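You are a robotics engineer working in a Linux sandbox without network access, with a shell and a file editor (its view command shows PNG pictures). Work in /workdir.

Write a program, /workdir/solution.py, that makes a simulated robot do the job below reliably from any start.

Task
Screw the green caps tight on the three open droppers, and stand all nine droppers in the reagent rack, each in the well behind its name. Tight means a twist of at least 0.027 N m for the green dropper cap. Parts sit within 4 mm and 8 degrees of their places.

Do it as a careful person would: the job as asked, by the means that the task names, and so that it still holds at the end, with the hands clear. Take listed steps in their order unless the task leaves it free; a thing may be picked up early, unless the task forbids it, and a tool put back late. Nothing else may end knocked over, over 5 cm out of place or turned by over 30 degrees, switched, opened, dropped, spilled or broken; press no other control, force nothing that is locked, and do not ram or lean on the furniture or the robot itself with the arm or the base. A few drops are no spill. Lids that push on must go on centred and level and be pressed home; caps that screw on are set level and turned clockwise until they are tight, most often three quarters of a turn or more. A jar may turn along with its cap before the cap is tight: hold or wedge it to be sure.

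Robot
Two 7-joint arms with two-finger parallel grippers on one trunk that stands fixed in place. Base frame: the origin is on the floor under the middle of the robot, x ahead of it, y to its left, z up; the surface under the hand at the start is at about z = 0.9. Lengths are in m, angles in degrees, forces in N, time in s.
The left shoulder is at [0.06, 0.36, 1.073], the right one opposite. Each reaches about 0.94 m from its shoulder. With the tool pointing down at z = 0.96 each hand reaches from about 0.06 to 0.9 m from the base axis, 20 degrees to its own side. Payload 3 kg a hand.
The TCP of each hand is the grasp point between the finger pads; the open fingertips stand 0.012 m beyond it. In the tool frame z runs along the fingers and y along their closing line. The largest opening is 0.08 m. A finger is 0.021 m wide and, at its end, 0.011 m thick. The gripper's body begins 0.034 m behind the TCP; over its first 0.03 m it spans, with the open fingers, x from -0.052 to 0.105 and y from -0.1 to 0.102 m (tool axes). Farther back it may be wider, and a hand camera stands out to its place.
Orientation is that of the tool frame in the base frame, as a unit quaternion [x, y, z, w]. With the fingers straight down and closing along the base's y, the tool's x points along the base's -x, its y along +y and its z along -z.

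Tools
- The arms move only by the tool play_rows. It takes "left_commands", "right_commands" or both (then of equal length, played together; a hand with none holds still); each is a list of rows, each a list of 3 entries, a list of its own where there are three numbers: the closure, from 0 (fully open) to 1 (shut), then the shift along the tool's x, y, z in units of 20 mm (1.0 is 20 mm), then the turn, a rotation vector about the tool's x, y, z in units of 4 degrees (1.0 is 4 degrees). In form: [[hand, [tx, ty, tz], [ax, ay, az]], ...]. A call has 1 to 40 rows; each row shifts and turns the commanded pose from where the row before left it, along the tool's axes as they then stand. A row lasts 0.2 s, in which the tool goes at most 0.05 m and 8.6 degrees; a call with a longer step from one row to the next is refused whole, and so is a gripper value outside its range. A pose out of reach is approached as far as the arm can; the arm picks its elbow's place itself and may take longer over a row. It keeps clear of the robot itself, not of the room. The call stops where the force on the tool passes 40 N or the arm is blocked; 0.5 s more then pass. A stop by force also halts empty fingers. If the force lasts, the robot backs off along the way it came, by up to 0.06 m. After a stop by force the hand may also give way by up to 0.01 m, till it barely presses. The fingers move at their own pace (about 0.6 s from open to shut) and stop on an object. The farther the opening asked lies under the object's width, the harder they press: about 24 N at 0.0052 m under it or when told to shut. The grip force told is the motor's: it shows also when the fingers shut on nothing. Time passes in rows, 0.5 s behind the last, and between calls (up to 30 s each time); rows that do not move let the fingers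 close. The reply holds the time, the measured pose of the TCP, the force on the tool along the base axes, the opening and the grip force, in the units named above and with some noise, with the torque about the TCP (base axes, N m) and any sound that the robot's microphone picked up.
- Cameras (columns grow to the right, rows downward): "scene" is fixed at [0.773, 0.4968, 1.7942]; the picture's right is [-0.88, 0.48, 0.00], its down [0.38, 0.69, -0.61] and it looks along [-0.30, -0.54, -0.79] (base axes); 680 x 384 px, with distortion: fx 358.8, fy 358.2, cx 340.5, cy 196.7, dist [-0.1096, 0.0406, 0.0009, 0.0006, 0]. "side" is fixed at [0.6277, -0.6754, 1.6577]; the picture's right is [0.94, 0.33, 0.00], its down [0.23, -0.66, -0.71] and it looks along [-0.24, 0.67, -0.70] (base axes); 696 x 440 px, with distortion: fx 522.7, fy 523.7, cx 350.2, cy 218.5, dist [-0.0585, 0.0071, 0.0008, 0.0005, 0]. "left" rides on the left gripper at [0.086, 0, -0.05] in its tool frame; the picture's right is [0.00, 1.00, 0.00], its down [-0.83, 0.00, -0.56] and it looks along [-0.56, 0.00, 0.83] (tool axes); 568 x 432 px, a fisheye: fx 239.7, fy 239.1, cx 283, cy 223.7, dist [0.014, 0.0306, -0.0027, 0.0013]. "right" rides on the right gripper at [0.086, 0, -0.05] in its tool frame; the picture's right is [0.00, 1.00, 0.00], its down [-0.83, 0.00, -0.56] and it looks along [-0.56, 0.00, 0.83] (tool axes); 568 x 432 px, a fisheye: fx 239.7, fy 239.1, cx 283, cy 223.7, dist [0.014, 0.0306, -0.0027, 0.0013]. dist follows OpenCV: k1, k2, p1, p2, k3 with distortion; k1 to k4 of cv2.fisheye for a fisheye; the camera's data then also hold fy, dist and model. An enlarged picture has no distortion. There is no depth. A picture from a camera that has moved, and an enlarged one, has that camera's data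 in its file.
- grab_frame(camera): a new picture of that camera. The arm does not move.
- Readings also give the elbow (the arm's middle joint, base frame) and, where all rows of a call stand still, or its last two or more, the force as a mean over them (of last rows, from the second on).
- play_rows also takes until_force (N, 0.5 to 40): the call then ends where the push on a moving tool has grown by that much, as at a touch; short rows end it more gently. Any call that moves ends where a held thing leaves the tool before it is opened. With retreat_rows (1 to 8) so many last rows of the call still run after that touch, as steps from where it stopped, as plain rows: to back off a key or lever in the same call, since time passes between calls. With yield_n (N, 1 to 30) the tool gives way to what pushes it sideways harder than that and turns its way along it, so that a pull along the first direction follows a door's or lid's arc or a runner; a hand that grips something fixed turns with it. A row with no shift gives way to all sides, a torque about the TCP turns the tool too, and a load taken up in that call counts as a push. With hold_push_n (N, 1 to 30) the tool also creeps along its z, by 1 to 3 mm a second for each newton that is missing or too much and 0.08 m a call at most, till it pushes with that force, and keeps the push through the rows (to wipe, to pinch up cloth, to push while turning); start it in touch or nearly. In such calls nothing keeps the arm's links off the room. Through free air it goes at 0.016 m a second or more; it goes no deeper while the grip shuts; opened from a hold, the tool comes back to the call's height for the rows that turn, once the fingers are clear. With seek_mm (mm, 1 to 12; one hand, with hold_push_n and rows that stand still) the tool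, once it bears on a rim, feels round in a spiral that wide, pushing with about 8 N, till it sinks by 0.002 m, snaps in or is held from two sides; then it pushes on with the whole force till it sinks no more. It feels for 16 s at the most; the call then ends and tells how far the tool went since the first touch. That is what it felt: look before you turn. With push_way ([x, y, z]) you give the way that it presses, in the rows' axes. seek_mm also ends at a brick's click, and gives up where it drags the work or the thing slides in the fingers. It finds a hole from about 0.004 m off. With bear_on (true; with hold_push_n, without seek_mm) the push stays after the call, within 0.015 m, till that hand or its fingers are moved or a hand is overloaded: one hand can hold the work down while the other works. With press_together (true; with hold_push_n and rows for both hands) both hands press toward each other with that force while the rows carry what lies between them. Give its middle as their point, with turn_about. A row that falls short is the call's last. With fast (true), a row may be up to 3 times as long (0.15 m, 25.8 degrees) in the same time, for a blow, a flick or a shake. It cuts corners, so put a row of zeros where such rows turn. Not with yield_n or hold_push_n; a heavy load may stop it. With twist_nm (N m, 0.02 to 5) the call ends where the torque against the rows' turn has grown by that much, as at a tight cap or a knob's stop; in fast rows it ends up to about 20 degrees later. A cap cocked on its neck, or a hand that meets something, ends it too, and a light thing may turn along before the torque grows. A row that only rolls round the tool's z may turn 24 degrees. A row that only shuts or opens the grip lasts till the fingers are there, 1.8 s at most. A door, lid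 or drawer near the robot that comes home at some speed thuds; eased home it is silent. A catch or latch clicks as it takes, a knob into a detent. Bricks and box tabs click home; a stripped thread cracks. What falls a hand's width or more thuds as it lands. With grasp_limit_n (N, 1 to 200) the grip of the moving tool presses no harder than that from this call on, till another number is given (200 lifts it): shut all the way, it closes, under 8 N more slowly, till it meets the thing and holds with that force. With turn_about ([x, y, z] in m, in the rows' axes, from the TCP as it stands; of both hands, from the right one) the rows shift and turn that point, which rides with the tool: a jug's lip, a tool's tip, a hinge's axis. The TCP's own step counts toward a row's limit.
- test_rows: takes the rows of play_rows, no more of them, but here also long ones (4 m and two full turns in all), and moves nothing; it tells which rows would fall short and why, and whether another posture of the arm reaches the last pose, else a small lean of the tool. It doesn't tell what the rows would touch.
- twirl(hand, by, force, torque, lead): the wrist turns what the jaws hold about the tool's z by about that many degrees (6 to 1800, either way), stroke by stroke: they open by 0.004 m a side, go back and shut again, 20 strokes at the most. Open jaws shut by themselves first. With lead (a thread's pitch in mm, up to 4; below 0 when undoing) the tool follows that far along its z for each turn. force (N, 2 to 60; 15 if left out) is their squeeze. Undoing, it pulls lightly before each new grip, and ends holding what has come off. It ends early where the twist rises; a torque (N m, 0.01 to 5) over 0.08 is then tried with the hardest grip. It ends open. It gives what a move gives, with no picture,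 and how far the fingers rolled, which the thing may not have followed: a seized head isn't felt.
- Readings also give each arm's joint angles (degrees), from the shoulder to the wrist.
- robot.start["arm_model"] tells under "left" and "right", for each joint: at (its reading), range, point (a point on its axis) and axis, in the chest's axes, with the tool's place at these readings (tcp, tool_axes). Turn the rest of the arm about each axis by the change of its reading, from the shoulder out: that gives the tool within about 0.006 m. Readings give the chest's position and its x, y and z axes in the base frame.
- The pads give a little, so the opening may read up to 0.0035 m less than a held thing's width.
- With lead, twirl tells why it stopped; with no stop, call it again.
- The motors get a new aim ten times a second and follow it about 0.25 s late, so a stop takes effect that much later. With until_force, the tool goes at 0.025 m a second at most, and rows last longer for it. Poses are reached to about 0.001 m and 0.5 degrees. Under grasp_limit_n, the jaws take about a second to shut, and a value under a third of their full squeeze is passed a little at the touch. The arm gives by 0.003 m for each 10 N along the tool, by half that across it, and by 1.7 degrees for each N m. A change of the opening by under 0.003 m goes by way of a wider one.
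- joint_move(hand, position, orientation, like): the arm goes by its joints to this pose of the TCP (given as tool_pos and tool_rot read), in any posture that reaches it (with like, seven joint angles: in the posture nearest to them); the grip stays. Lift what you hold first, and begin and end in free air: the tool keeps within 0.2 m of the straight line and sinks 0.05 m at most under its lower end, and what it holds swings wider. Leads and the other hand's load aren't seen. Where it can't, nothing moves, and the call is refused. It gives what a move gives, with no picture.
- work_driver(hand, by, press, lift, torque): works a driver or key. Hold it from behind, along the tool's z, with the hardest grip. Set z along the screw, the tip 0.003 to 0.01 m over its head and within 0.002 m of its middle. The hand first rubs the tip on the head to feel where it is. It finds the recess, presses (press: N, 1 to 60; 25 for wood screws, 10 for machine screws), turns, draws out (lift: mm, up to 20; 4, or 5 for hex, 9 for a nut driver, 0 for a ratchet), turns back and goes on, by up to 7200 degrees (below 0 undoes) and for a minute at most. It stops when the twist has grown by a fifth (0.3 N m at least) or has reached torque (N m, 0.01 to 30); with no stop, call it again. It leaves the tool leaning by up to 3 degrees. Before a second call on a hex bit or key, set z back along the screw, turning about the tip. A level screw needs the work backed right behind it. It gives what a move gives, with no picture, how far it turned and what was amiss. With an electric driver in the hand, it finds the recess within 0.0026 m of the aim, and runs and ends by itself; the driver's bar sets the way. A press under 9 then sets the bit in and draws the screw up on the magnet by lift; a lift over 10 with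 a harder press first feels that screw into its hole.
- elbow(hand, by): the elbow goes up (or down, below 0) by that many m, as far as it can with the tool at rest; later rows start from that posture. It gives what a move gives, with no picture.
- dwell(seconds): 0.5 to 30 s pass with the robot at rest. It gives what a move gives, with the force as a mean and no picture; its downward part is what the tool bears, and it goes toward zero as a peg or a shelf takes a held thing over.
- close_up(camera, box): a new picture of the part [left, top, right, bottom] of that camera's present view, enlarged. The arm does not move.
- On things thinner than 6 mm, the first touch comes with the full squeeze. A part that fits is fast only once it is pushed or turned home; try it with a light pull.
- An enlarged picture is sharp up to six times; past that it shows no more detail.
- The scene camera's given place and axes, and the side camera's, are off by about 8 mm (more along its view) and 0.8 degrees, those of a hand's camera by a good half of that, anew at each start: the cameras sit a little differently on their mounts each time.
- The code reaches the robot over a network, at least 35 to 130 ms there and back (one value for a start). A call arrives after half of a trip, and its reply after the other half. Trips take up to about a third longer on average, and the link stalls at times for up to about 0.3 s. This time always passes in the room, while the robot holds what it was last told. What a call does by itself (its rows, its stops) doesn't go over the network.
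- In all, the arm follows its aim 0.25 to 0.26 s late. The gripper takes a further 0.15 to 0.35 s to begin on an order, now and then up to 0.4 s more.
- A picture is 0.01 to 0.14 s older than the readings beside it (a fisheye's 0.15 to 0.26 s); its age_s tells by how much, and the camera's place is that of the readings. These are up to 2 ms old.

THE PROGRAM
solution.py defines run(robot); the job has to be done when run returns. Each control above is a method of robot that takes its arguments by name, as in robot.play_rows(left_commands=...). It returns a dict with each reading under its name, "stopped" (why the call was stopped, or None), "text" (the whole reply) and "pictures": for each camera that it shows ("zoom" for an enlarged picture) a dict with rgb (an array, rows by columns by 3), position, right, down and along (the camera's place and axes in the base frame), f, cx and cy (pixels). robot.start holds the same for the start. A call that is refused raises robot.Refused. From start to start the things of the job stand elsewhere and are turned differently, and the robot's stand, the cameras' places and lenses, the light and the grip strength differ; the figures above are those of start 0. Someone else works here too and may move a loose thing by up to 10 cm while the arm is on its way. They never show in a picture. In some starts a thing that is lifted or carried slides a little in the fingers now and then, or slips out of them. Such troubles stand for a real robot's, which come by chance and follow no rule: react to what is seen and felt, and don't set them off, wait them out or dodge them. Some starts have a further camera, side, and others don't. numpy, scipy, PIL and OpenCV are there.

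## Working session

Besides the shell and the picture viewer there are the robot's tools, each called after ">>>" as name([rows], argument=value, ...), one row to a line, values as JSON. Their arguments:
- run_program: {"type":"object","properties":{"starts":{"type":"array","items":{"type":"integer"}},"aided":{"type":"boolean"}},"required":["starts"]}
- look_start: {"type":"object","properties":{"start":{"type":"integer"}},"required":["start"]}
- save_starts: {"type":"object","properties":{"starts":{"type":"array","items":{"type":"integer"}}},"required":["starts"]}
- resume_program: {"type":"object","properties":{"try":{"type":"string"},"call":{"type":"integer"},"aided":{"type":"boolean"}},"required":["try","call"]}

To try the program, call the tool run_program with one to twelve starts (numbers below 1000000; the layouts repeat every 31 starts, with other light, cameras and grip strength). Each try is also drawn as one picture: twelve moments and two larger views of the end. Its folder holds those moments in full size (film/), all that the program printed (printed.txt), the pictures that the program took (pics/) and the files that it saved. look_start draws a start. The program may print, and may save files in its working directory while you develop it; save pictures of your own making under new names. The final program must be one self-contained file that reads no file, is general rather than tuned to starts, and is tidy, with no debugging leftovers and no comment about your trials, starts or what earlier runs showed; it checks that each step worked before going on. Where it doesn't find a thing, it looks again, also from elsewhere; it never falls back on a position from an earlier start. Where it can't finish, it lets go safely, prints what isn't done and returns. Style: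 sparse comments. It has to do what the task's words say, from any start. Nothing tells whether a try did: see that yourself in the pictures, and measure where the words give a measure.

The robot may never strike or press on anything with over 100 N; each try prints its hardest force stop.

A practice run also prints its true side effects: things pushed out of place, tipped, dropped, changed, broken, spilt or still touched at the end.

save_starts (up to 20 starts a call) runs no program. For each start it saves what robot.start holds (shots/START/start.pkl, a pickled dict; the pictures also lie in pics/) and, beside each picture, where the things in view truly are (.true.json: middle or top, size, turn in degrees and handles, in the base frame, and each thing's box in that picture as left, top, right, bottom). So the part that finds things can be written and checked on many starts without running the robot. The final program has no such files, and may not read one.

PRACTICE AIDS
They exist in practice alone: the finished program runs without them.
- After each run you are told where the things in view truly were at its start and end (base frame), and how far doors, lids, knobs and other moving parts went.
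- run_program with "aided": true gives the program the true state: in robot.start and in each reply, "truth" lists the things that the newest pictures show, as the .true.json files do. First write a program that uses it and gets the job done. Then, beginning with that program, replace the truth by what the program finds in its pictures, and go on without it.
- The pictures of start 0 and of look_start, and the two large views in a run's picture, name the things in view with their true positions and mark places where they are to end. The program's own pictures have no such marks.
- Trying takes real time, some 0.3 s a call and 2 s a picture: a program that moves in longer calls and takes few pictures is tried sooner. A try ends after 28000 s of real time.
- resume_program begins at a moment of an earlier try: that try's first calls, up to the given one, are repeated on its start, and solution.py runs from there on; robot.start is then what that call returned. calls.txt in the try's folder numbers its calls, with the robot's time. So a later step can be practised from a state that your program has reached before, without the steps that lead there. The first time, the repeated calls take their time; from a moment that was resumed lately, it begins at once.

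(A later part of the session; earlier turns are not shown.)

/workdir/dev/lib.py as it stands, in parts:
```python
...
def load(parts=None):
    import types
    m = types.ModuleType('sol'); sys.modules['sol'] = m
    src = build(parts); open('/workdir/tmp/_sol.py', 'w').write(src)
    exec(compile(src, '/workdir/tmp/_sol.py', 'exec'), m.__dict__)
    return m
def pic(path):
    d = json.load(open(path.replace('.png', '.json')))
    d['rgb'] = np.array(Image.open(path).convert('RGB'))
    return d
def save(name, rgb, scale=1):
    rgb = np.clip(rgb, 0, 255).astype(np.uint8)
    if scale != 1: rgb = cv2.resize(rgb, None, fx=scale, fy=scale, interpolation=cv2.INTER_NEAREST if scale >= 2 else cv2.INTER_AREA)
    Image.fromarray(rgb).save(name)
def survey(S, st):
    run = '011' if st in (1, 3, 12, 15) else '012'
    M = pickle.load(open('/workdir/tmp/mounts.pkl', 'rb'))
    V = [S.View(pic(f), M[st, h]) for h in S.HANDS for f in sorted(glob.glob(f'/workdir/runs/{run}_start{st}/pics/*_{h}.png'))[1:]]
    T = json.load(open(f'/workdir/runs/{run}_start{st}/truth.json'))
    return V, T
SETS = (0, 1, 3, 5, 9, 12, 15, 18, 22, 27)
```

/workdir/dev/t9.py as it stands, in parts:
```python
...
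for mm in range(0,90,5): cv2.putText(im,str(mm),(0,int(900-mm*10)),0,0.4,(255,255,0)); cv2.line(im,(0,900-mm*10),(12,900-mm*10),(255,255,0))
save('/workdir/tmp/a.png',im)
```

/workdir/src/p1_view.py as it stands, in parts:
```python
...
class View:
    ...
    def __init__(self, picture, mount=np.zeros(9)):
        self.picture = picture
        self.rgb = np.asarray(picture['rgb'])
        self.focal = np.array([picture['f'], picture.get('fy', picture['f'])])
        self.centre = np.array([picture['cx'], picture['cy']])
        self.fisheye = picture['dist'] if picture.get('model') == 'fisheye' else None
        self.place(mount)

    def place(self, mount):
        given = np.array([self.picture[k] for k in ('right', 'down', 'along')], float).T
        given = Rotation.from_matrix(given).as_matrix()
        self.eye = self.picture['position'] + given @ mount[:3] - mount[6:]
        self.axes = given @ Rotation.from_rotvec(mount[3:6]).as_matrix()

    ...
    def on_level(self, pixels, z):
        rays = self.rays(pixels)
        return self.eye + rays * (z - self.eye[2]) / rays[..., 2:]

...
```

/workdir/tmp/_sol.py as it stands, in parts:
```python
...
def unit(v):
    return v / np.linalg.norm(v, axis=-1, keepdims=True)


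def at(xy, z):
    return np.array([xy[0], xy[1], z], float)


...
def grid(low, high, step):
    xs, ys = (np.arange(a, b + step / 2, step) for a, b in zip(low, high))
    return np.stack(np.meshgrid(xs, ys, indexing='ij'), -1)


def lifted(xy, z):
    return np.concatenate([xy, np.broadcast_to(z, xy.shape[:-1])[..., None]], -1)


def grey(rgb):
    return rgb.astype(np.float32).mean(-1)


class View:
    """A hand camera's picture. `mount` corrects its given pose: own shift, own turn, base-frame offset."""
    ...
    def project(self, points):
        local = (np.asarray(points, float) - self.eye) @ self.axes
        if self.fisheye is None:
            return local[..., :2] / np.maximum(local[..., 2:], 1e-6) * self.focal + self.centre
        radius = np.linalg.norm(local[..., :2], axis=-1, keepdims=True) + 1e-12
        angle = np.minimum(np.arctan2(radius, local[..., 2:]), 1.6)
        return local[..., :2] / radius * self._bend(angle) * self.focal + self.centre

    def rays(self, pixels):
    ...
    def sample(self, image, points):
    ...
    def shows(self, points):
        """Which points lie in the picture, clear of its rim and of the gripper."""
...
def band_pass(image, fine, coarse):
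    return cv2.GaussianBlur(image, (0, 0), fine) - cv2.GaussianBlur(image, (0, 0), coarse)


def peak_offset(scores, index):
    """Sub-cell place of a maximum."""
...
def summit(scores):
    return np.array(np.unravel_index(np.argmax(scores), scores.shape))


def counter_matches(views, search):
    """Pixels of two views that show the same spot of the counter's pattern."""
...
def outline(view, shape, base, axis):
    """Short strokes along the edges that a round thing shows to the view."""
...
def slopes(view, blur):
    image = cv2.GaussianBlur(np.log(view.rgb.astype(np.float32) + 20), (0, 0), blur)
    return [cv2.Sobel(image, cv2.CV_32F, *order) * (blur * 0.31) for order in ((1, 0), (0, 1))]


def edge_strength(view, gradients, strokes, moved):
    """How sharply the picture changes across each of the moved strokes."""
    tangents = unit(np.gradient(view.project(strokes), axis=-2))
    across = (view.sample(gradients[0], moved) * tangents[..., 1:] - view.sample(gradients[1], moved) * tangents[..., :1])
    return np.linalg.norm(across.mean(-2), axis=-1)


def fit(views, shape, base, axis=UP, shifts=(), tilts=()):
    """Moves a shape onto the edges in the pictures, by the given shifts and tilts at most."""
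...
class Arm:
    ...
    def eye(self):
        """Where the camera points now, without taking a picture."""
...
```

>>> run_program(starts=[5,27,0], aided=true)

```text
start 5: the program ran to its end; ended at 144 s after 94 calls; force stops 0; side effects: dropper dpd indicator cap is still touched; picture: runs/013_start5/film.png
truly, at the start (base frame, m): thiosulfate dropper middle [0.525, 0.346, 0.94], turned -80.0 degrees; alkalinity dye dropper middle [0.668, 0.177, 0.941], turned 2.0 degrees; acid titrant dropper middle [0.641, 0.099, 0.941], turned -83.0 degrees; dpd buffer dropper middle [0.664, -0.067, 0.94], turned 3.0 degrees; dpd dye dropper middle [0.569, -0.221, 0.94], turned -125.0 degrees; phenol red dropper middle [0.659, 0.0, 0.94], turned -114.0 degrees; calcium buffer dropper middle [0.779, -0.043, 0.94], turned -73.0 degrees; calcium dye dropper middle [0.633, -0.202, 0.94], turned -120.0 degrees; edta titrant dropper middle [0.649, -0.256, 0.94], turned -169.0 degrees; green dropper cap middle [0.828, 0.191, 0.913], turned 144.0 degrees; green dropper cap middle [0.78, 0.13, 0.913], turned -91.0 degrees; green dropper cap middle [0.761, 0.018, 0.913], turned -59.0 degrees; yellow dropper cap middle [0.569, -0.221, 0.971], turned -125.0 degrees; blue dropper cap middle [0.633, -0.202, 0.971], turned -120.0 degrees; blue dropper cap middle [0.649, -0.256, 0.971], turned -169.0 degrees; photometer vial middle [0.54, -0.27, 0.936], turned -90.0 degrees
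truly, at the end (base frame, m): thiosulfate dropper middle [0.417, 0.214, 0.913], turned -7.0 degrees; alkalinity dye dropper middle [0.668, 0.177, 0.941], turned 2.0 degrees; acid titrant dropper middle [0.641, 0.099, 0.941], turned -83.0 degrees; dpd buffer dropper middle [0.664, -0.067, 0.94], turned 3.0 degrees; dpd dye dropper middle [0.42, -0.119, 1.063], turned -125.0 degrees; phenol red dropper middle [0.659, 0.0, 0.94], turned -114.0 degrees; calcium buffer dropper middle [0.779, -0.043, 0.94], turned -73.0 degrees; calcium dye dropper middle [0.633, -0.202, 0.94], turned -120.0 degrees; edta titrant dropper middle [0.649, -0.256, 0.94], turned -169.0 degrees; green dropper cap middle [0.828, 0.191, 0.913], turned 144.0 degrees; green dropper cap middle [0.78, 0.13, 0.913], turned -91.0 degrees; green dropper cap middle [0.761, 0.018, 0.913], turned -59.0 degrees; yellow dropper cap middle [0.42, -0.12, 1.094], turned -125.0 degrees; chlorine comparator middle [0.528, -0.046, 0.947], turned -96.0 degrees; reagent rack middle [0.368, -0.26, 0.915], turned -90.0 degrees; photometer vial middle [0.54, -0.27, 0.936], turned -90.0 degrees
truly, parts that move: zero button slides from 0 (shut) to 3 (open) mm: -0 at the start, -0 to -0 on the way, -0 at the end; power button slides from 0 (shut) to 3 (open) mm: -0 at the start, -0 to -0 on the way, -0 at the end; photometer lid turns from 0 (shut) to 88 (open) degrees: 0 at the start, 0 to 0 on the way, 0 at the end
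DBG calib 754 0.21 [ 0.28 -4.46 -7.86 -0.37 -0.26 -0.07]
DBG calib 1005 0.147 [1.36 1.05 4.29 0.01 0.43 0.04]
grip 0.0198 [ 0.5689 -0.2223  0.9765] ([0.569, -0.222, 0.941], 1, -125.0, [0.9, 0.981])
held [ 0.5694 -0.2219  1.0868] ([0.569, -0.222, 1.051], 1, -125.0, [1.01, 1.091])
rack [] held [ 0.4199 -0.1198  1.0993] ([0.42, -0.119, 1.063], 0, -125.0, [1.023, 1.104])
grip 0.0118 [0.524  0.3458 0.971 ] ([0.525, 0.346, 0.941], 0, -80.0, [0.9, 0.981])
held [0.5245 0.3457 1.0793] ([0.526, 0.346, 1.049], 0, -80.0, [1.008, 1.09])
held [0.4208 0.2511 1.0807] ([0.422, 0.251, 1.05], 0, -80.0, [1.01, 1.091])
['chest axes: [[1.0, 0.0, 0.0], [0.0, 1.0, 0.0], [0.0, 0.0, 1.0]]', 'heard: thud']
dropped ([0.417, 0.214, 0.913], 90, -7.0, [0.897, 0.93])
real 302.55858731269836 144.3 26

start 27: the program ran to its end; ended at 146 s after 94 calls; force stops 0; side effects: dropper dpd indicator cap is still touched; picture: runs/013_start27/film.png
truly, at the start (base frame, m): thiosulfate dropper middle [0.61, 0.314, 0.94], turned -154.0 degrees; alkalinity dye dropper middle [0.721, 0.132, 0.941], turned 128.0 degrees; acid titrant dropper middle [0.693, 0.048, 0.941], turned -84.0 degrees; dpd buffer dropper middle [0.649, -0.071, 0.94], turned -48.0 degrees; dpd dye dropper middle [0.572, -0.168, 0.94], turned -92.0 degrees; phenol red dropper middle [0.742, -0.193, 0.94], turned -76.0 degrees; calcium buffer dropper middle [0.712, -0.057, 0.94], turned -125.0 degrees; calcium dye dropper middle [0.83, -0.261, 0.94], turned -4.0 degrees; edta titrant dropper middle [0.785, -0.313, 0.94], turned -136.0 degrees; green dropper cap middle [0.793, 0.229, 0.913], turned -102.0 degrees; green dropper cap middle [0.85, -0.037, 0.913], turned -98.0 degrees; green dropper cap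 middle [0.792, 0.108, 0.913], turned -66.0 degrees; yellow dropper cap middle [0.572, -0.168, 0.971], turned -92.0 degrees; pH comparator middle [0.622, 0.394, 0.947], turned -82.0 degrees; yellow dropper cap middle [0.649, -0.071, 0.971], turned -48.0 degrees; paper towel middle [0.645, 0.13, 0.9]
truly, at the end (base frame, m): thiosulfate dropper middle [0.361, 0.291, 0.913], turned -120.0 degrees; alkalinity dye dropper middle [0.721, 0.132, 0.941], turned 128.0 degrees; acid titrant dropper middle [0.693, 0.048, 0.941], turned -84.0 degrees; dpd buffer dropper middle [0.649, -0.071, 0.94], turned -48.0 degrees; dpd dye dropper middle [0.419, -0.122, 1.056], turned -92.0 degrees; phenol red dropper middle [0.742, -0.193, 0.94], turned -76.0 degrees; calcium buffer dropper middle [0.712, -0.057, 0.94], turned -125.0 degrees; calcium dye dropper middle [0.83, -0.261, 0.94], turned -4.0 degrees; edta titrant dropper middle [0.785, -0.313, 0.94], turned -136.0 degrees; green dropper cap middle [0.793, 0.229, 0.913], turned -102.0 degrees; green dropper cap middle [0.85, -0.037, 0.913], turned -98.0 degrees; green dropper cap middle [0.792, 0.108, 0.913], turned -66.0 degrees; yellow dropper cap middle [0.419, -0.12, 1.087], turned -92.0 degrees; chlorine comparator middle [0.579, -0.097, 0.947], turned -96.0 degrees; reagent rack middle [0.418, -0.31, 0.915], turned -90.0 degrees; yellow dropper cap middle [0.649, -0.071, 0.971], turned -48.0 degrees
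truly, parts that move: zero button slides from 0 (shut) to 3 (open) mm: -0 at the start, -0 to -0 on the way, -0 at the end; photometer lid turns from 0 (shut) to 88 (open) degrees: 0 at the start, 0 to 0 on the way, 0 at the end
DBG calib 963 0.18 [-1.15  1.2  -8.98  0.08  0.4  -0.44]
DBG calib 1053 0.154 [ 1.42 -2.43  1.19  0.17  0.19 -0.01]
grip 0.0202 [ 0.5731 -0.1662  0.9853] ([0.572, -0.167, 0.941], 1, -92.0, [0.9, 0.982])
held [ 0.5726 -0.1668  1.0877] ([0.571, -0.168, 1.043], 3, -92.0, [1.002, 1.084])
rack [{'name': 'reagent rack', 'centre': [0.418, -0.31, 0.915], 'size': [0.292, 0.132, 0.03], 'yaw': -90.0, 'tilt': 0, 'foot_top_z': [0.9, 0.93]}] held [ 0.4205 -0.1205  1.1002] ([0.419, -0.122, 1.056], 2, -92.0, [1.015, 1.097])
grip 0.012 [0.6099 0.3138 0.9712] ([0.61, 0.314, 0.941], 0, -154.0, [0.9, 0.981])
held [0.61   0.3135 1.0806] ([0.61, 0.313, 1.05], 0, -154.0, [1.009, 1.091])
held [0.4196 0.2508 1.0804] ([0.42, 0.251, 1.05], 1, -154.0, [1.009, 1.09])
['chest axes: [[1.0, 0.0, 0.0], [0.0, 1.0, 0.0], [0.0, 0.0, 1.0]]', 'heard: thud']
dropped ([0.361, 0.291, 0.913], 90, -120.0, [0.897, 0.929])
real 286.5404074192047 145.6 26

start 0: the program ran to its end; ended at 144 s after 94 calls; force stops 0; side effects: dropper dpd buffer cap is still touched; picture: runs/013_start0/film.png
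truly, at the start (base frame, m): thiosulfate dropper middle [0.659, 0.276, 0.941], turned -76.0 degrees; alkalinity dye dropper middle [0.652, 0.18, 0.941], turned -70.0 degrees; acid titrant dropper middle [0.778, 0.026, 0.94], turned -51.0 degrees; dpd buffer dropper middle [0.547, -0.194, 0.94], turned 129.0 degrees; dpd dye dropper middle [0.608, -0.095, 0.94], turned -114.0 degrees; phenol red dropper middle [0.685, -0.147, 0.94], turned -87.0 degrees; calcium buffer dropper middle [0.642, 0.015, 0.94], turned -106.0 degrees; calcium dye dropper middle [0.652, -0.035, 0.94], turned -81.0 degrees; edta titrant dropper middle [0.68, -0.209, 0.94], turned -70.0 degrees; green dropper cap middle [0.784, 0.197, 0.913], turned -106.0 degrees; green dropper cap middle [0.731, 0.109, 0.913], turned -113.0 degrees; green dropper cap middle [0.809, 0.095, 0.913], turned -72.0 degrees; yellow dropper cap middle [0.547, -0.194, 0.971], turned 129.0 degrees; photometer vial middle [0.54, -0.27, 0.936], turned -90.0 degrees; yellow dropper cap middle [0.608, -0.095, 0.971], turned -114.0 degrees; photometer vial middle [0.53, -0.34, 0.936], turned -90.0 degrees
truly, at the end (base frame, m): thiosulfate dropper middle [0.406, 0.32, 0.913], turned 13.0 degrees; alkalinity dye dropper middle [0.652, 0.18, 0.941], turned -70.0 degrees; acid titrant dropper middle [0.778, 0.026, 0.94], turned -51.0 degrees; dpd buffer dropper middle [0.419, -0.119, 1.065], turned 129.0 degrees; dpd dye dropper middle [0.608, -0.095, 0.94], turned -114.0 degrees; phenol red dropper middle [0.685, -0.147, 0.94], turned -87.0 degrees; calcium buffer dropper middle [0.642, 0.015, 0.94], turned -106.0 degrees; calcium dye dropper middle [0.652, -0.035, 0.94], turned -81.0 degrees; edta titrant dropper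 middle [0.68, -0.209, 0.94], turned -70.0 degrees; green dropper cap middle [0.784, 0.197, 0.913], turned -106.0 degrees; green dropper cap middle [0.731, 0.109, 0.913], turned -113.0 degrees; green dropper cap middle [0.809, 0.095, 0.913], turned -72.0 degrees; yellow dropper cap middle [0.419, -0.119, 1.096], turned 129.0 degrees; chlorine comparator middle [0.528, -0.046, 0.947], turned -96.0 degrees; yellow dropper cap middle [0.608, -0.095, 0.971], turned -114.0 degrees; reagent rack middle [0.368, -0.26, 0.915], turned -90.0 degrees
truly, parts that move: zero button slides from 0 (shut) to 3 (open) mm: -0 at the start, -0 to -0 on the way, -0 at the end; power button slides from 0 (shut) to 3 (open) mm: -0 at the start, -0 to -0 on the way, -0 at the end; photometer lid turns from 0 (shut) to 88 (open) degrees: 0 at the start, 0 to 0 on the way, 0 at the end
DBG calib 895 0.19 [-0.35  0.33  8.36  0.14 -0.33 -0.85]
DBG calib 1007 0.159 [ 6.32  1.94  0.09  0.16 -0.31 -0.22]
grip 0.0201 [ 0.5468 -0.1953  0.9762] ([0.547, -0.195, 0.941], 1, 129.0, [0.9, 0.981])
held [ 0.5455 -0.1934  1.085 ] ([0.546, -0.193, 1.049], 1, 129.0, [1.009, 1.09])
rack [] held [ 0.4189 -0.1192  1.1006] ([0.419, -0.119, 1.065], 1, 129.0, [1.024, 1.106])
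grip 0.0121 [0.6598 0.2754 0.9708] ([0.659, 0.276, 0.941], 1, -76.0, [0.9, 0.982])
held [0.6578 0.2747 1.0787] ([0.657, 0.275, 1.049], 1, -76.0, [1.008, 1.09])
held [0.4232 0.2517 1.0805] ([0.422, 0.252, 1.051], 1, -76.0, [1.01, 1.091])
['chest position: [0.0001, 0.0001, 1.0732]', 'chest axes: [[1.0, 0.0, 0.0], [0.0, 1.0, 0.0], [0.0, 0.0, 1.0]]']
dropped ([0.406, 0.32, 0.913], 90, 13.0, [0.9, 0.927])
real 305.1003224849701 143.8 26
```

```bash
cd /workdir; cat > dev/t12.py <<'EOF'
from lib import *
S = load(['p0','p1','p2','p3','p5'])
Z=pickle.load(open('/workdir/runs/013_start5/shots.pkl','rb'))
out=[]
for k,(tag,h,t,p,m,pos,ax) in enumerate([z for z in Z if z[0]=='shape']):
    v=S.View(p,m); tp,ta=t
    g=S.grid((-0.09,-0.15),(0.2,0.15),0.0004)[::-1]
    u=ta[:,0] if k==0 else ta[:,1]
    P=tp-g[...,:1]*ta[:,2]+g[...,1:]*u
    im=v.sample(v.rgb,P).copy()
    for a in range(-8,21,2): 
        i=int((0.2-a/100)/0.0004); cv2.line(im,(0,i),(im.shape[1],i),(255,255,0) if a else (255,0,0),1); cv2.putText(im,str(a),(2,i-2),0,0.4,(255,255,0))
    for a in range(-14,15,2):
        j=int((a/100+0.15)/0.0004); cv2.line(im,(j,0),(j,im.shape[0]),(255,255,0) if a else (255,0,0),1); cv2.putText(im,str(a),(j+2,12),0,0.4,(255,255,0))
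    im=(im*0.35+v.sample(v.rgb,P)*0.65)
    out.append(im); print((v.eye-tp)@ta)
save('/workdir/tmp/a.png',np.hstack(out))
H=[z[3]['rgb'] for s in (5,27) for z in pickle.load(open(f'/workdir/runs/013_start{s}/shots.pkl','rb')) if z[0]=='held']
save('/workdir/tmp/b.png',np.hstack(H),0.75)
EOF
cd dev; python3 t12.py
```

```text
[-0.00181572  0.42281313 -0.02090622]
[-0.4223261  -0.00162919 -0.0247899 ]
```

View /workdir/tmp/a.png

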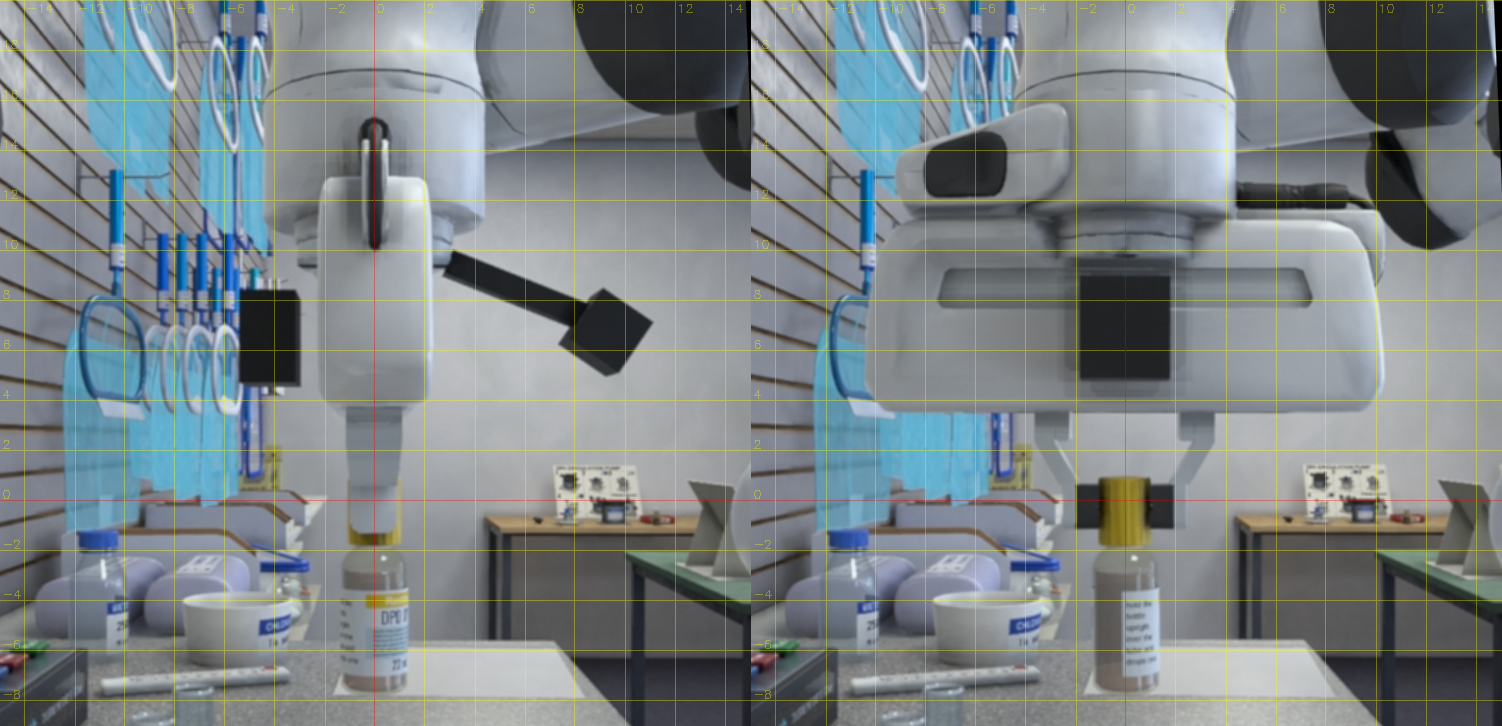

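View /workdir/tmp/b.png

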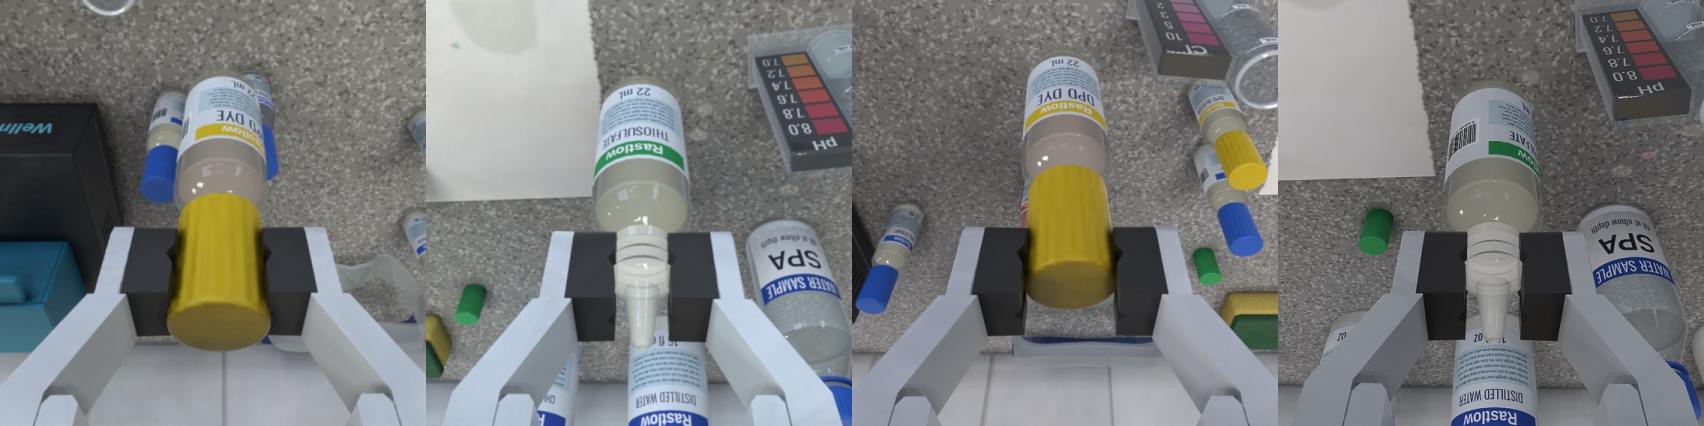

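```bash
cd /workdir; cat > dev/t13.py <<'EOF'
from lib import *
S = load(['p0','p1','p2','p3','p5'])
from scipy.optimize import least_squares
CAP=[('side',.0106,.060,.0106,.082),('near',.0106,.0578),('far',.0103,.0843)]
OPEN=[('side',.0079,.0595,.0079,.0655),('far',.0079,.0668),('side',.0031,.075,.0023,.080),('far',.002,.0808),('side',.0133,.008,.0133,.046),('side',.0118,.04,.0118,.048)]
XY=[(0.004,0,0),(0,0.004,0)]
for st in (5,27,0):
  Z=pickle.load(open(f'/workdir/runs/013_start{st}/shots.pkl','rb'))
  for h,shape in (('left',OPEN),('right',CAP)):
    O=[z for z in Z if z[0]=='orbit' and z[1]==h]; t=O[0][2]; m=O[0][4]
    c=S.at(t['centre'],0.9+(t['foot_top_z'][0]-.9)*.8)
    def errs(zs,m):
        E=[]
        for z in zs:
            v=S.View(z[3],m); b,_,s=S.fit([v],shape,c,shifts=XY); E.append(b[:2]-c[:2])
        return np.array(E)*1000
    E=errs(O,m)
    A=np.vstack([np.hstack([np.eye(2),z[6][:2,:2]]) for z in O])
    x=np.linalg.lstsq(A[:8],E[:4].ravel(),rcond=None)[0]
    print(st,h,'centre',x[:2].round(2),'tool-frame',x[2:].round(2),'res',(E.ravel()-A@x).round(1).tolist())
    print('    early',(errs([z for z in Z if z[0]=='early' and z[1]==h],m)-E[1:3]).round(2).tolist(),'fish',(errs([z for z in Z if z[0]=='fish' and z[1]==h],m)-E[:2]).round(2).tolist())
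    for zf,zz in zip([z for z in Z if z[0]=='fish' and z[1]==h],O):
        F=S.View(zf[3]); Zm=S.View(zz[3])
        P=Zm.eye+Zm.rays(np.stack(np.meshgrid(np.arange(568),np.arange(568)),-1)); k=Zm.focal[0]/240
        Aa=S.band_pass(S.grey(F.sample(F.rgb.astype(np.float32),P)),max(1,k*0.3),k*3); B=S.band_pass(S.grey(Zm.rgb),max(1,k*0.6),k*3)
        out=[]
        for i,j in ((110,110),(110,450),(284,284),(450,110),(450,450)):
            sc=cv2.matchTemplate(Aa[i-100:i+100,j-100:j+100],B[i-80:i+80,j-80:j+80],cv2.TM_CCOEFF_NORMED)
            out.append(((S.peak_offset(sc,S.summit(sc))-20)[::-1]/k).round(2).tolist())
        print('    fish-zoom px',out, Zm.centre, Zm.focal[0])
EOF
cd dev; python3 t13.py
```

```text
5 left centre [ 0.08 -0.67] tool-frame [0.07 0.68] res [-0.1, 0.2, 0.1, -0.1, -0.2, -0.0, 0.2, -0.1, -0.3, -0.1, 0.1, 0.1, 0.3, 0.1]
    early [[0.06, 0.0], [0.0, 0.0]] fish [[0.2, -0.36], [-0.38, -0.3]]
    fish-zoom px [[-0.53, -0.49], [-0.48, -0.5], [-0.51, -0.49], [-0.54, -0.43], [-0.53, -0.51]] [283.8 229.9] 779.0
    fish-zoom px [[-0.47, -0.56], [-0.5, -0.49], [-0.57, -0.4], [-0.71, -1.4], [-0.55, -0.47]] [279.8 218.6] 776.8
5 right centre [-0.55 -0.43] tool-frame [-1.19  0.5 ] res [-0.0, -0.0, 0.0, 0.0, -0.0, -0.0, 0.0, 0.0, 0.1, -0.4, -0.2, -0.2, -0.0, 0.2]
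    early [[0.17, 0.06], [0.0, 0.0]] fish [[-0.17, 0.06], [0.0, -0.24]]
    fish-zoom px [[-0.49, -0.46], [-0.58, -0.45], [-0.47, -0.38], [-0.52, -0.47], [-0.41, -0.43]] [301.9 229.3] 714.5
    fish-zoom px [[-0.51, -0.46], [-0.45, -0.51], [-0.58, -0.32], [-0.62, -0.51], [-0.49, -0.44]] [294.7 243.5] 718.2
27 left centre [ 0.97 -0.32] tool-frame [0.43 0.59] res [-0.6, 0.5, -0.0, -0.0, -0.5, -0.7, 1.1, 0.3, -1.3, -1.0, -0.1, -0.3, -0.2, 0.4]
    early [[0.0, 0.2], [0.06, -0.18]] fish [[0.3, -0.12], [-0.26, -0.39]]
    fish-zoom px [[-0.54, -0.52], [-0.5, -0.5], [-0.48, -0.52], [-0.55, -0.49], [-0.53, -0.49]] [291.5 242.5] 794.6
    fish-zoom px [[-0.53, -0.57], [-0.55, -0.55], [-0.56, -0.51], [-0.53, -0.58], [-0.57, -0.56]] [285.7 246. ] 800.9
27 right centre [ 0.2  -0.19] tool-frame [-1.42  0.73] res [-0.0, 0.0, -0.0, -0.0, 0.1, 0.1, -0.0, -0.1, 0.2, -0.5, -0.4, -0.2, -0.4, 0.2]
    early [[0.0, 0.0], [0.0, -0.06]] fish [[-0.17, 0.23], [-0.06, -0.23]]
    fish-zoom px [[-0.55, -0.54], [-0.47, -0.53], [-0.51, -0.52], [-0.53, -0.48], [-0.47, -0.48]] [287.5 236.6] 716.8
    fish-zoom px [[-0.49, -0.5], [-0.54, -0.48], [-0.58, -0.46], [-0.47, -0.47], [-0.47, -0.45]] [302.2 223.4] 723.8
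0 left centre [0.04 0.39] tool-frame [0.14 0.74] res [-0.0, 0.2, -0.2, -0.0, 0.0, -0.2, 0.2, 0.1, -0.0, -0.3, 0.1, -0.1, -0.2, 0.1]
    early [[-0.06, 0.1], [-0.03, 0.0]] fish [[0.38, -0.43], [-0.3, -0.26]]
    fish-zoom px [[-0.63, -0.57], [-0.68, -0.59], [-0.49, -0.44], [-0.52, -0.5], [-0.53, -0.46]] [280.3 244.8] 689.2
    fish-zoom px [[3.12, 5.25], [-0.46, -0.51], [-0.49, -0.45], [-0.53, -0.42], [-0.48, -0.48]] [283.8 241.7] 679.2
0 right centre [ 0.11 -0.48] tool-frame [-1.15  0.84] res [-0.1, -0.1, -0.0, 0.1, -0.0, 0.0, 0.1, 0.0, 0.3, -0.2, -0.1, -0.3, -0.3, 0.5]
    early [[0.08, 0.01], [0.0, 0.08]] fish [[-0.37, 0.06], [-0.06, -0.43]]
    fish-zoom px [[-0.58, -0.54], [-0.52, -0.49], [-0.56, -0.39], [-0.53, -0.49], [-0.53, -0.48]] [322.  244.5] 730.4
    fish-zoom px [[-0.53, -0.53], [-0.51, -0.51], [-0.51, -0.44], [-0.54, -0.5], [-0.53, -0.53]] [316.7 240.8] 731.8
```

```bash
cd /workdir; sed -i "s/self.centre = np.array(\[picture\['cx'\], picture\['cy'\]\])/self.centre = np.array([picture['cx'], picture['cy']]) - 0.5/" src/p1_view.py; cat > dev/t14.py <<'EOF'
from lib import *
S = load(['p0','p1','p2','p3','p5'])
from scipy.optimize import least_squares
CAP=[('side',.0106,.060,.0106,.082),('near',.0106,.0578),('far',.0103,.0843)]
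OPEN=[('side',.0079,.0595,.0079,.0655),('far',.0079,.0668),('side',.0031,.075,.0023,.080),('far',.002,.0808),('side',.0133,.008,.0133,.046),('side',.0118,.04,.0118,.048)]
XY=[(0.004,0,0),(0,0.004,0)]
R={}
for st in (5,27,0):
  Z=pickle.load(open(f'/workdir/runs/013_start{st}/shots.pkl','rb'))
  for h,shape in (('left',OPEN),('right',CAP)):
    O=[z for z in Z if z[0]=='orbit' and z[1]==h]; t=O[0][2]; m=O[0][4]
    V=[S.View(pic(f),m) for f in sorted(glob.glob(f'/workdir/runs/013_start{st}/pics/*_{h}.png'))[1:10]]
    VZ=[S.View(z[3],m) for z in O]
    m1=S.counter_matches(V,4); m2=S.counter_matches(VZ+[S.View(z[3],m) for z in Z if z[0]=='fish' and z[1]==h],4)
    allv=set([x[0] for x in m1+m2]+[x[2] for x in m1+m2])
    def mis(x,mm):
        for v in allv: v.place(np.r_[x,m[6:]])
        return np.concatenate([(a.on_level(p,.9)-b.on_level(q,.9))[:,:2].ravel()*w for (a,p,b,q),w in mm]+[x*0.001])*1000
    c=S.at(t['centre'],0.9+(t['foot_top_z'][0]-.9)*.8)
    for tag,mm in (('fish',[(k,1) for k in m1]),('both',[(k,1) for k in m1]+[(k,2) for k in m2])):
        x=least_squares(mis,m[:6],args=(mm,),loss='cauchy',f_scale=0.3,x_scale=0.005).x; mt=np.r_[x,m[6:]]
        E=np.array([S.fit([S.View(z[3],mt)],shape,c,shifts=XY)[0][:2]-c[:2] for z in O])*1000
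        A=np.vstack([np.hstack([np.eye(2),z[6][:2,:2]]) for z in O])
        y=np.linalg.lstsq(A[:8],E[:4].ravel(),rcond=None)[0]
        print(st,h,tag,sum(len(k[1]) for k in m2),(x*[1e3,1e3,1e3,57,57,57]).round(2),'centre',y[:2].round(2),'tool-frame',y[2:].round(2),'res',(E.ravel()-A@y).round(1).tolist())
        R[st,h,tag]=mt
pickle.dump(R,open('/workdir/tmp/m13.pkl','wb'))
EOF
cd dev; python3 t14.py
```

```text
5 left fish 163 [ 0.02 -4.8  -7.88 -0.3  -0.34 -0.07] centre [ 0.09 -0.68] tool-frame [0.67 0.32] res [-0.1, 0.1, 0.1, -0.1, -0.2, 0.0, 0.2, -0.1, -0.3, -0.1, 0.0, 0.0, 0.3, 0.0]
5 left both 163 [-0.41 -4.9  -7.91 -0.31 -0.28 -0.05] centre [ 0.07 -0.66] tool-frame [0.74 0.01] res [-0.1, 0.1, 0.1, -0.1, -0.2, -0.0, 0.2, -0.1, -0.3, -0.1, 0.1, 0.1, 0.3, 0.1]
5 right fish 180 [1.16 0.69 4.3  0.08 0.34 0.03] centre [-0.53 -0.42] tool-frame [-0.6   0.24] res [-0.1, -0.0, 0.1, 0.0, -0.1, -0.0, 0.1, 0.0, 0.2, -0.3, -0.1, -0.3, -0.1, 0.2]
5 right both 180 [0.82 0.67 4.29 0.07 0.39 0.05] centre [-0.52 -0.41] tool-frame [-0.59 -0.03] res [-0.1, -0.0, 0.1, 0.0, -0.1, -0.0, 0.1, 0.0, 0.1, -0.4, -0.2, -0.2, -0.1, 0.2]
27 left fish 191 [-1.39  0.86 -9.    0.15  0.32 -0.45] centre [ 0.97 -0.32] tool-frame [1.02 0.22] res [-0.6, 0.4, -0.0, -0.0, -0.5, -0.7, 1.1, 0.3, -1.3, -1.0, -0.1, -0.4, -0.2, 0.4]
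27 left both 191 [-1.61  0.54 -9.12  0.09  0.35 -0.44] centre [ 0.95 -0.33] tool-frame [1.28 0.08] res [-0.6, 0.4, -0.0, -0.1, -0.4, -0.7, 1.0, 0.3, -1.3, -1.0, -0.1, -0.4, -0.1, 0.5]
27 right fish 148 [ 1.22 -2.77  1.19  0.23  0.1  -0.02] centre [ 0.22 -0.17] tool-frame [-0.83  0.45] res [-0.1, 0.0, -0.0, 0.0, 0.1, 0.1, 0.0, -0.1, 0.2, -0.4, -0.3, -0.2, -0.4, 0.1]
27 right both 148 [ 0.6  -3.15  1.11  0.17  0.18  0.02] centre [ 0.2  -0.18] tool-frame [-0.51 -0.  ] res [-0.1, 0.0, -0.0, 0.0, 0.1, 0.1, 0.0, -0.1, 0.1, -0.4, -0.3, -0.1, -0.3, 0.1]
0 left fish 121 [-0.58  0.03  8.36  0.21 -0.41 -0.86] centre [0.03 0.39] tool-frame [0.71 0.42] res [-0.0, 0.2, -0.2, -0.1, 0.1, -0.2, 0.2, 0.1, -0.1, -0.3, 0.1, -0.2, -0.1, 0.2]
0 left both 121 [-0.94 -0.14  8.3   0.18 -0.36 -0.83] centre [0.04 0.39] tool-frame [0.85 0.18] res [-0.0, 0.2, -0.2, -0.1, 0.1, -0.2, 0.2, 0.1, -0.1, -0.3, 0.2, -0.2, -0.1, 0.2]
0 right fish 201 [ 6.11  1.56  0.07  0.22 -0.4  -0.23] centre [ 0.12 -0.49] tool-frame [-0.55  0.56] res [-0.1, -0.1, -0.0, 0.1, -0.0, 0.0, 0.1, -0.0, 0.3, -0.2, -0.1, -0.3, -0.3, 0.4]
0 right both 201 [ 5.39  1.51  0.1   0.21 -0.3  -0.18] centre [ 0.11 -0.48] tool-frame [-0.52  0.03] res [-0.1, -0.1, -0.0, 0.1, 0.0, 0.0, 0.1, -0.0, 0.3, -0.2, -0.1, -0.3, -0.3, 0.5]
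```

```bash
cd /workdir; cat > dev/t15.py <<'EOF'
from lib import *
S = load(['p0','p1','p2','p3','p5'])
from scipy.signal import find_peaks
R=pickle.load(open('/workdir/tmp/m13.pkl','rb'))
CAP=[('side',.0107,.060,.0107,.082),('near',.0107,.0585),('far',.0103,.0849)]
OPEN=[('side',.0079,.0585,.0079,.0645),('far',.0079,.0659),('side',.0031,.074,.0023,.079),('far',.002,.0799),('side',.0133,.008,.0133,.046),('side',.0118,.04,.0118,.048)]
exec(sys.argv[1] if len(sys.argv)>1 else '')
XY=[(0.004,0,0),(0,0.004,0)]
rs=np.arange(0.001,0.015,0.0001); hs=np.arange(0,0.09,0.0001); acc={'left':[],'right':[]}; ims=[]
for st in (5,27,0):
  Z=pickle.load(open(f'/workdir/runs/013_start{st}/shots.pkl','rb'))
  for h,shape in (('left',OPEN),('right',CAP)):
    O=[z for z in Z if z[0]=='orbit' and z[1]==h]; t=O[0][2]
    V=[S.View(z[3],R[st,h,'both']) for z in O]
    c=S.at(t['centre'],0.9+(t['foot_top_z'][0]-.9)*.8)
    c=S.fit(V,shape,c,shifts=XY)[0]
    F=[S.fit([v],shape,c+[.001,.001,0],shifts=XY) for v in V]
    print(st,h,[((f[0]-c)@z[6]*1000)[:2].round(1).tolist() for f,z in zip(F,O)],np.round([f[2] for f in F],2))
    for v in V:
        if h=='left' and st==27:
            im=v.rgb.copy()
            for p in v.project(S.outline(v,shape,c,S.UP)).reshape(-1,2): im[int(round(p[1])),int(round(p[0]))]=(255,0,0)
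            ims.append(im[70:520,160:410])
        if st==0 and h=='left': continue
        g=S.slopes(v,1.0); out=[]
        for kind in('near','far','side'):
            base=S.outline(v,[(kind,0.01,0.04)] if kind!='side' else [('side',.01,.039,.01,.041)],c,S.UP)
            rad=(base-c)*[1,1,0]/0.01; dz=(base-c-[0,0,0.04])*[0,0,1]
            moved=c+rs[None,:,None,None,None]*rad+hs[:,None,None,None,None]*S.UP+dz
            out.append(S.edge_strength(v,g,base,moved).mean(-1))
        acc[h].append(np.hstack(out))
im=np.hstack([np.mean(acc[k],0) for k in ('right','left')])
for nm,col,r in (('c near',0,.0107),('c near',0,.0103),('c far',1,.0103),('c near',0,.0135),('o near',3,.0135),('o near',3,.008),('o far',4,.008),('o far',4,.002),('o near',3,.012),('o far',4,.012)):
    pr=im[:,col*len(rs)+int(round((r-.001)/.0001))]; i,_=find_peaks(pr,prominence=0.05); print(nm,r,[(round(hs[k]*1000,1).item(),round(float(pr[k]),2)) for k in i])
for nm,col in (('c',2),('o',5)):
  for hh in (.01,.02,.03,.04,.045,.05,.06,.064,.072,.075,.078):
    pr=im[int(hh/.0001),col*len(rs):(col+1)*len(rs)]; i,_=find_peaks(pr,prominence=0.04); print(nm,'side',hh,[(round(rs[k]*1000,1).item(),round(float(pr[k]),2)) for k in i if hh>.04 or rs[k]>.011])
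save('/workdir/tmp/a.png',np.hstack(ims))
EOF
cd dev; python3 t15.py
```

```text
5 left [[-0.5, 0.1], [-0.5, 0.0], [-0.3, -0.1], [2.3, 0.1], [-0.1, -0.1], [0.0, 0.2], [-0.3, -0.2]] [0.45 0.59 0.37 0.35 0.45 0.42 0.55]
5 right [[-0.1, -0.0], [-0.0, 0.1], [-0.0, 0.2], [0.0, -0.0], [0.0, 0.1], [-0.0, -0.1], [-0.0, 0.1]] [0.56 0.62 0.58 0.63 0.53 0.55 0.61]
27 left [[-0.0, 0.2], [-0.2, -0.1], [-0.5, 0.2], [1.8, -0.1], [-0.8, 0.2], [-0.0, 0.0], [0.1, 0.1]] [0.52 0.61 0.5  0.37 0.36 0.5  0.63]
27 right [[-0.0, 0.0], [0.0, 0.1], [0.0, -0.0], [0.2, 0.0], [0.2, 0.1], [0.1, 0.0], [0.1, -0.0]] [0.57 0.58 0.61 0.62 0.58 0.58 0.6 ]
0 left [[-0.5, 0.2], [0.0, 0.1], [-0.5, 0.2], [-0.2, 0.1], [-0.1, 0.2], [-0.1, 0.1], [0.1, 0.4]] [0.49 0.58 0.49 0.57 0.56 0.42 0.44]
0 right [[-0.1, -0.1], [0.1, 0.1], [0.1, 0.1], [0.3, 0.1], [0.2, 0.0], [0.1, -0.0], [0.3, 0.2]] [0.56 0.59 0.58 0.76 0.57 0.57 0.59]
c near 0.0107 [(29.1, 0.13), (34.7, 0.16), (45.0, 0.1), (58.8, 0.5), (84.6, 0.1)]
c near 0.0103 [(28.1, 0.13), (34.0, 0.15), (44.6, 0.09), (58.1, 0.52), (84.1, 0.11)]
c far 0.0103 [(32.8, 0.08), (84.5, 0.42)]
c near 0.0135 [(2.9, 0.23), (7.7, 0.15), (25.9, 0.13), (34.5, 0.21), (41.1, 0.26), (50.2, 0.09), (62.7, 0.16)]
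o near 0.0135 [(2.9, 0.26), (7.9, 0.19), (26.0, 0.13), (34.5, 0.38), (39.9, 0.35), (50.1, 0.09)]
o near 0.008 [(27.7, 0.17), (41.3, 0.08), (59.9, 0.17)]
o far 0.008 [(66.0, 0.18)]
o far 0.002 [(8.9, 0.24), (15.5, 0.14), (63.0, 0.09), (80.2, 0.27)]
o near 0.012 [(3.0, 0.19), (31.3, 0.27), (36.9, 0.27), (47.4, 0.14)]
o far 0.012 [(52.4, 0.07)]
c side 0.01 [(13.5, 0.34)]
c side 0.02 [(11.9, 0.19), (13.5, 0.32)]
c side 0.03 [(13.5, 0.35)]
c side 0.04 [(12.0, 0.21), (13.5, 0.19)]
c side 0.045 [(7.1, 0.11), (12.0, 0.19), (13.2, 0.16)]
c side 0.05 [(7.6, 0.18), (11.7, 0.14), (13.1, 0.13)]
c side 0.06 [(10.5, 0.35)]
c side 0.064 [(10.6, 0.37)]
c side 0.072 [(10.6, 0.36)]
c side 0.075 [(10.6, 0.4)]
c side 0.078 [(10.6, 0.4)]
o side 0.01 [(13.5, 0.43)]
o side 0.02 [(11.8, 0.22), (13.5, 0.35)]
o side 0.03 [(11.9, 0.2), (13.5, 0.38)]
o side 0.04 [(12.0, 0.24), (13.4, 0.22)]
o side 0.045 [(12.0, 0.23), (13.1, 0.22)]
o side 0.05 [(11.9, 0.14), (13.1, 0.16)]
o side 0.06 [(8.0, 0.23)]
o side 0.064 [(7.9, 0.35)]
o side 0.072 [(3.6, 0.16), (6.8, 0.09), (14.2, 0.08)]
o side 0.075 [(3.0, 0.24), (5.2, 0.08), (14.2, 0.08)]
o side 0.078 [(2.5, 0.29)]
```

View /workdir/tmp/a.png

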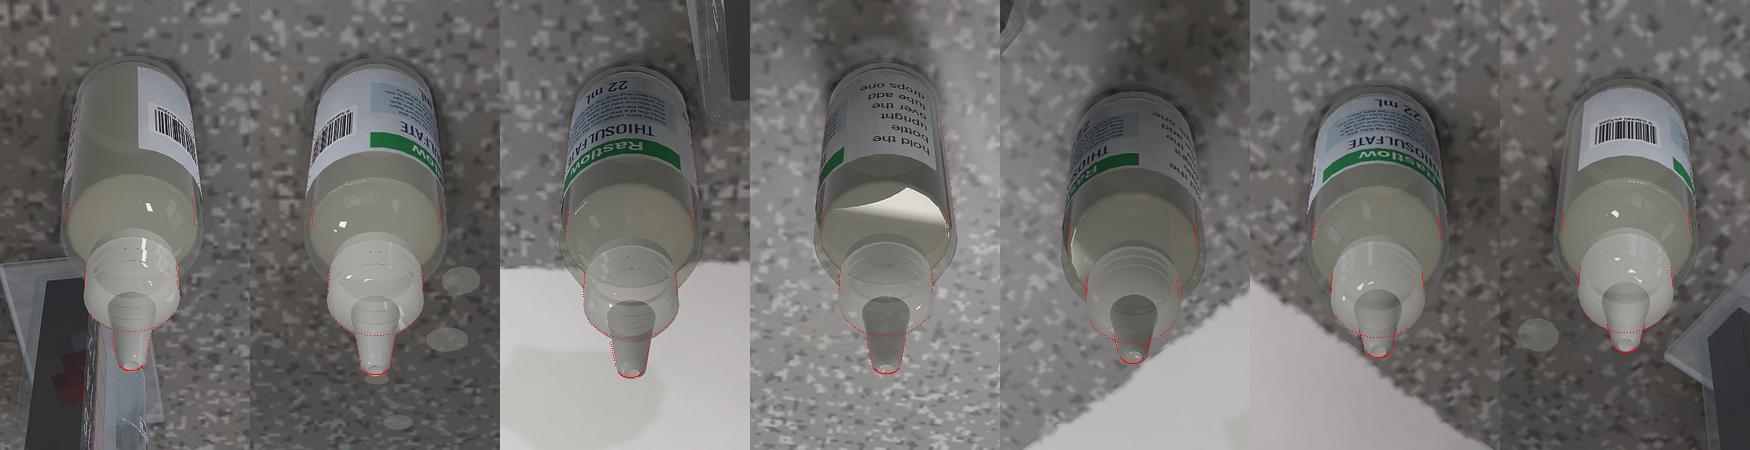

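```bash
cd /workdir; cat > dev/t16.py <<'EOF'
from lib import *
S = load(['p0','p1','p2'])
C={}
for st in SETS:
    V,T=survey(S,st)
    G=S.lifted(S.grid(*S.AREA,0.01),0.9)
    for v in V:
        L=np.log(v.rgb.astype(np.float32)+8); L-=np.median(v.sample(L,G[v.shows(G)]),0)
        for t in T:
            if 'dropper cap' in t['name'] or t['name'] in ('alkalinity dye dropper','reagent rack'):
                p=np.array(t['centre'])+([0,0,0.01] if 'alk' in t['name'] else [0.05,0.14,0.01] if 'rack' in t['name'] else 0)
                if v.shows(p) and np.linalg.norm(p-v.eye)<0.45: C.setdefault(t['name'],[]).append(v.sample(L,p[None])[0])
for n,c in C.items():
    c=np.array(c); m=c.mean(1); ch=c-m[:,None]; mag=np.linalg.norm(ch,axis=1); d=S.unit(np.median(ch,0))
    print(n,len(c),d.round(2),'mag',np.percentile(mag,[2,10,50,90]).round(2),'cos',np.percentile(ch@d/mag,[2,10,50]).round(3),'bright',np.percentile(m,[5,50,95]).round(2))
EOF
cd dev; python3 t16.py
```

```text
alkalinity dye dropper 82 [-0.74  0.66  0.1 ] mag [0.09 0.13 0.17 0.2 ] cos [0.976 0.987 0.998] bright [-0.44 -0.3   0.08]
yellow dropper cap 166 [ 0.47  0.34 -0.81] mag [0.66 0.92 1.13 1.25] cos [0.999 1.    1.   ] bright [-0.45 -0.16  0.11]
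green dropper cap 217 [-0.68  0.74 -0.06] mag [0.47 0.55 0.62 0.69] cos [0.995 0.998 1.   ] bright [-0.87 -0.45 -0.25]
blue dropper cap 248 [-0.68 -0.04  0.73] mag [0.58 0.73 0.84 0.93] cos [0.996 0.999 1.   ] bright [-0.6  -0.38 -0.1 ]
red dropper cap 82 [ 0.82 -0.39 -0.42] mag [0.63 0.77 0.9  0.97] cos [0.999 0.999 1.   ] bright [-0.73 -0.49 -0.22]
reagent rack 41 [-0.66 -0.1   0.75] mag [0.28 0.33 0.48 0.59] cos [0.997 0.998 1.   ] bright [-0.41 -0.26  0.04]
```

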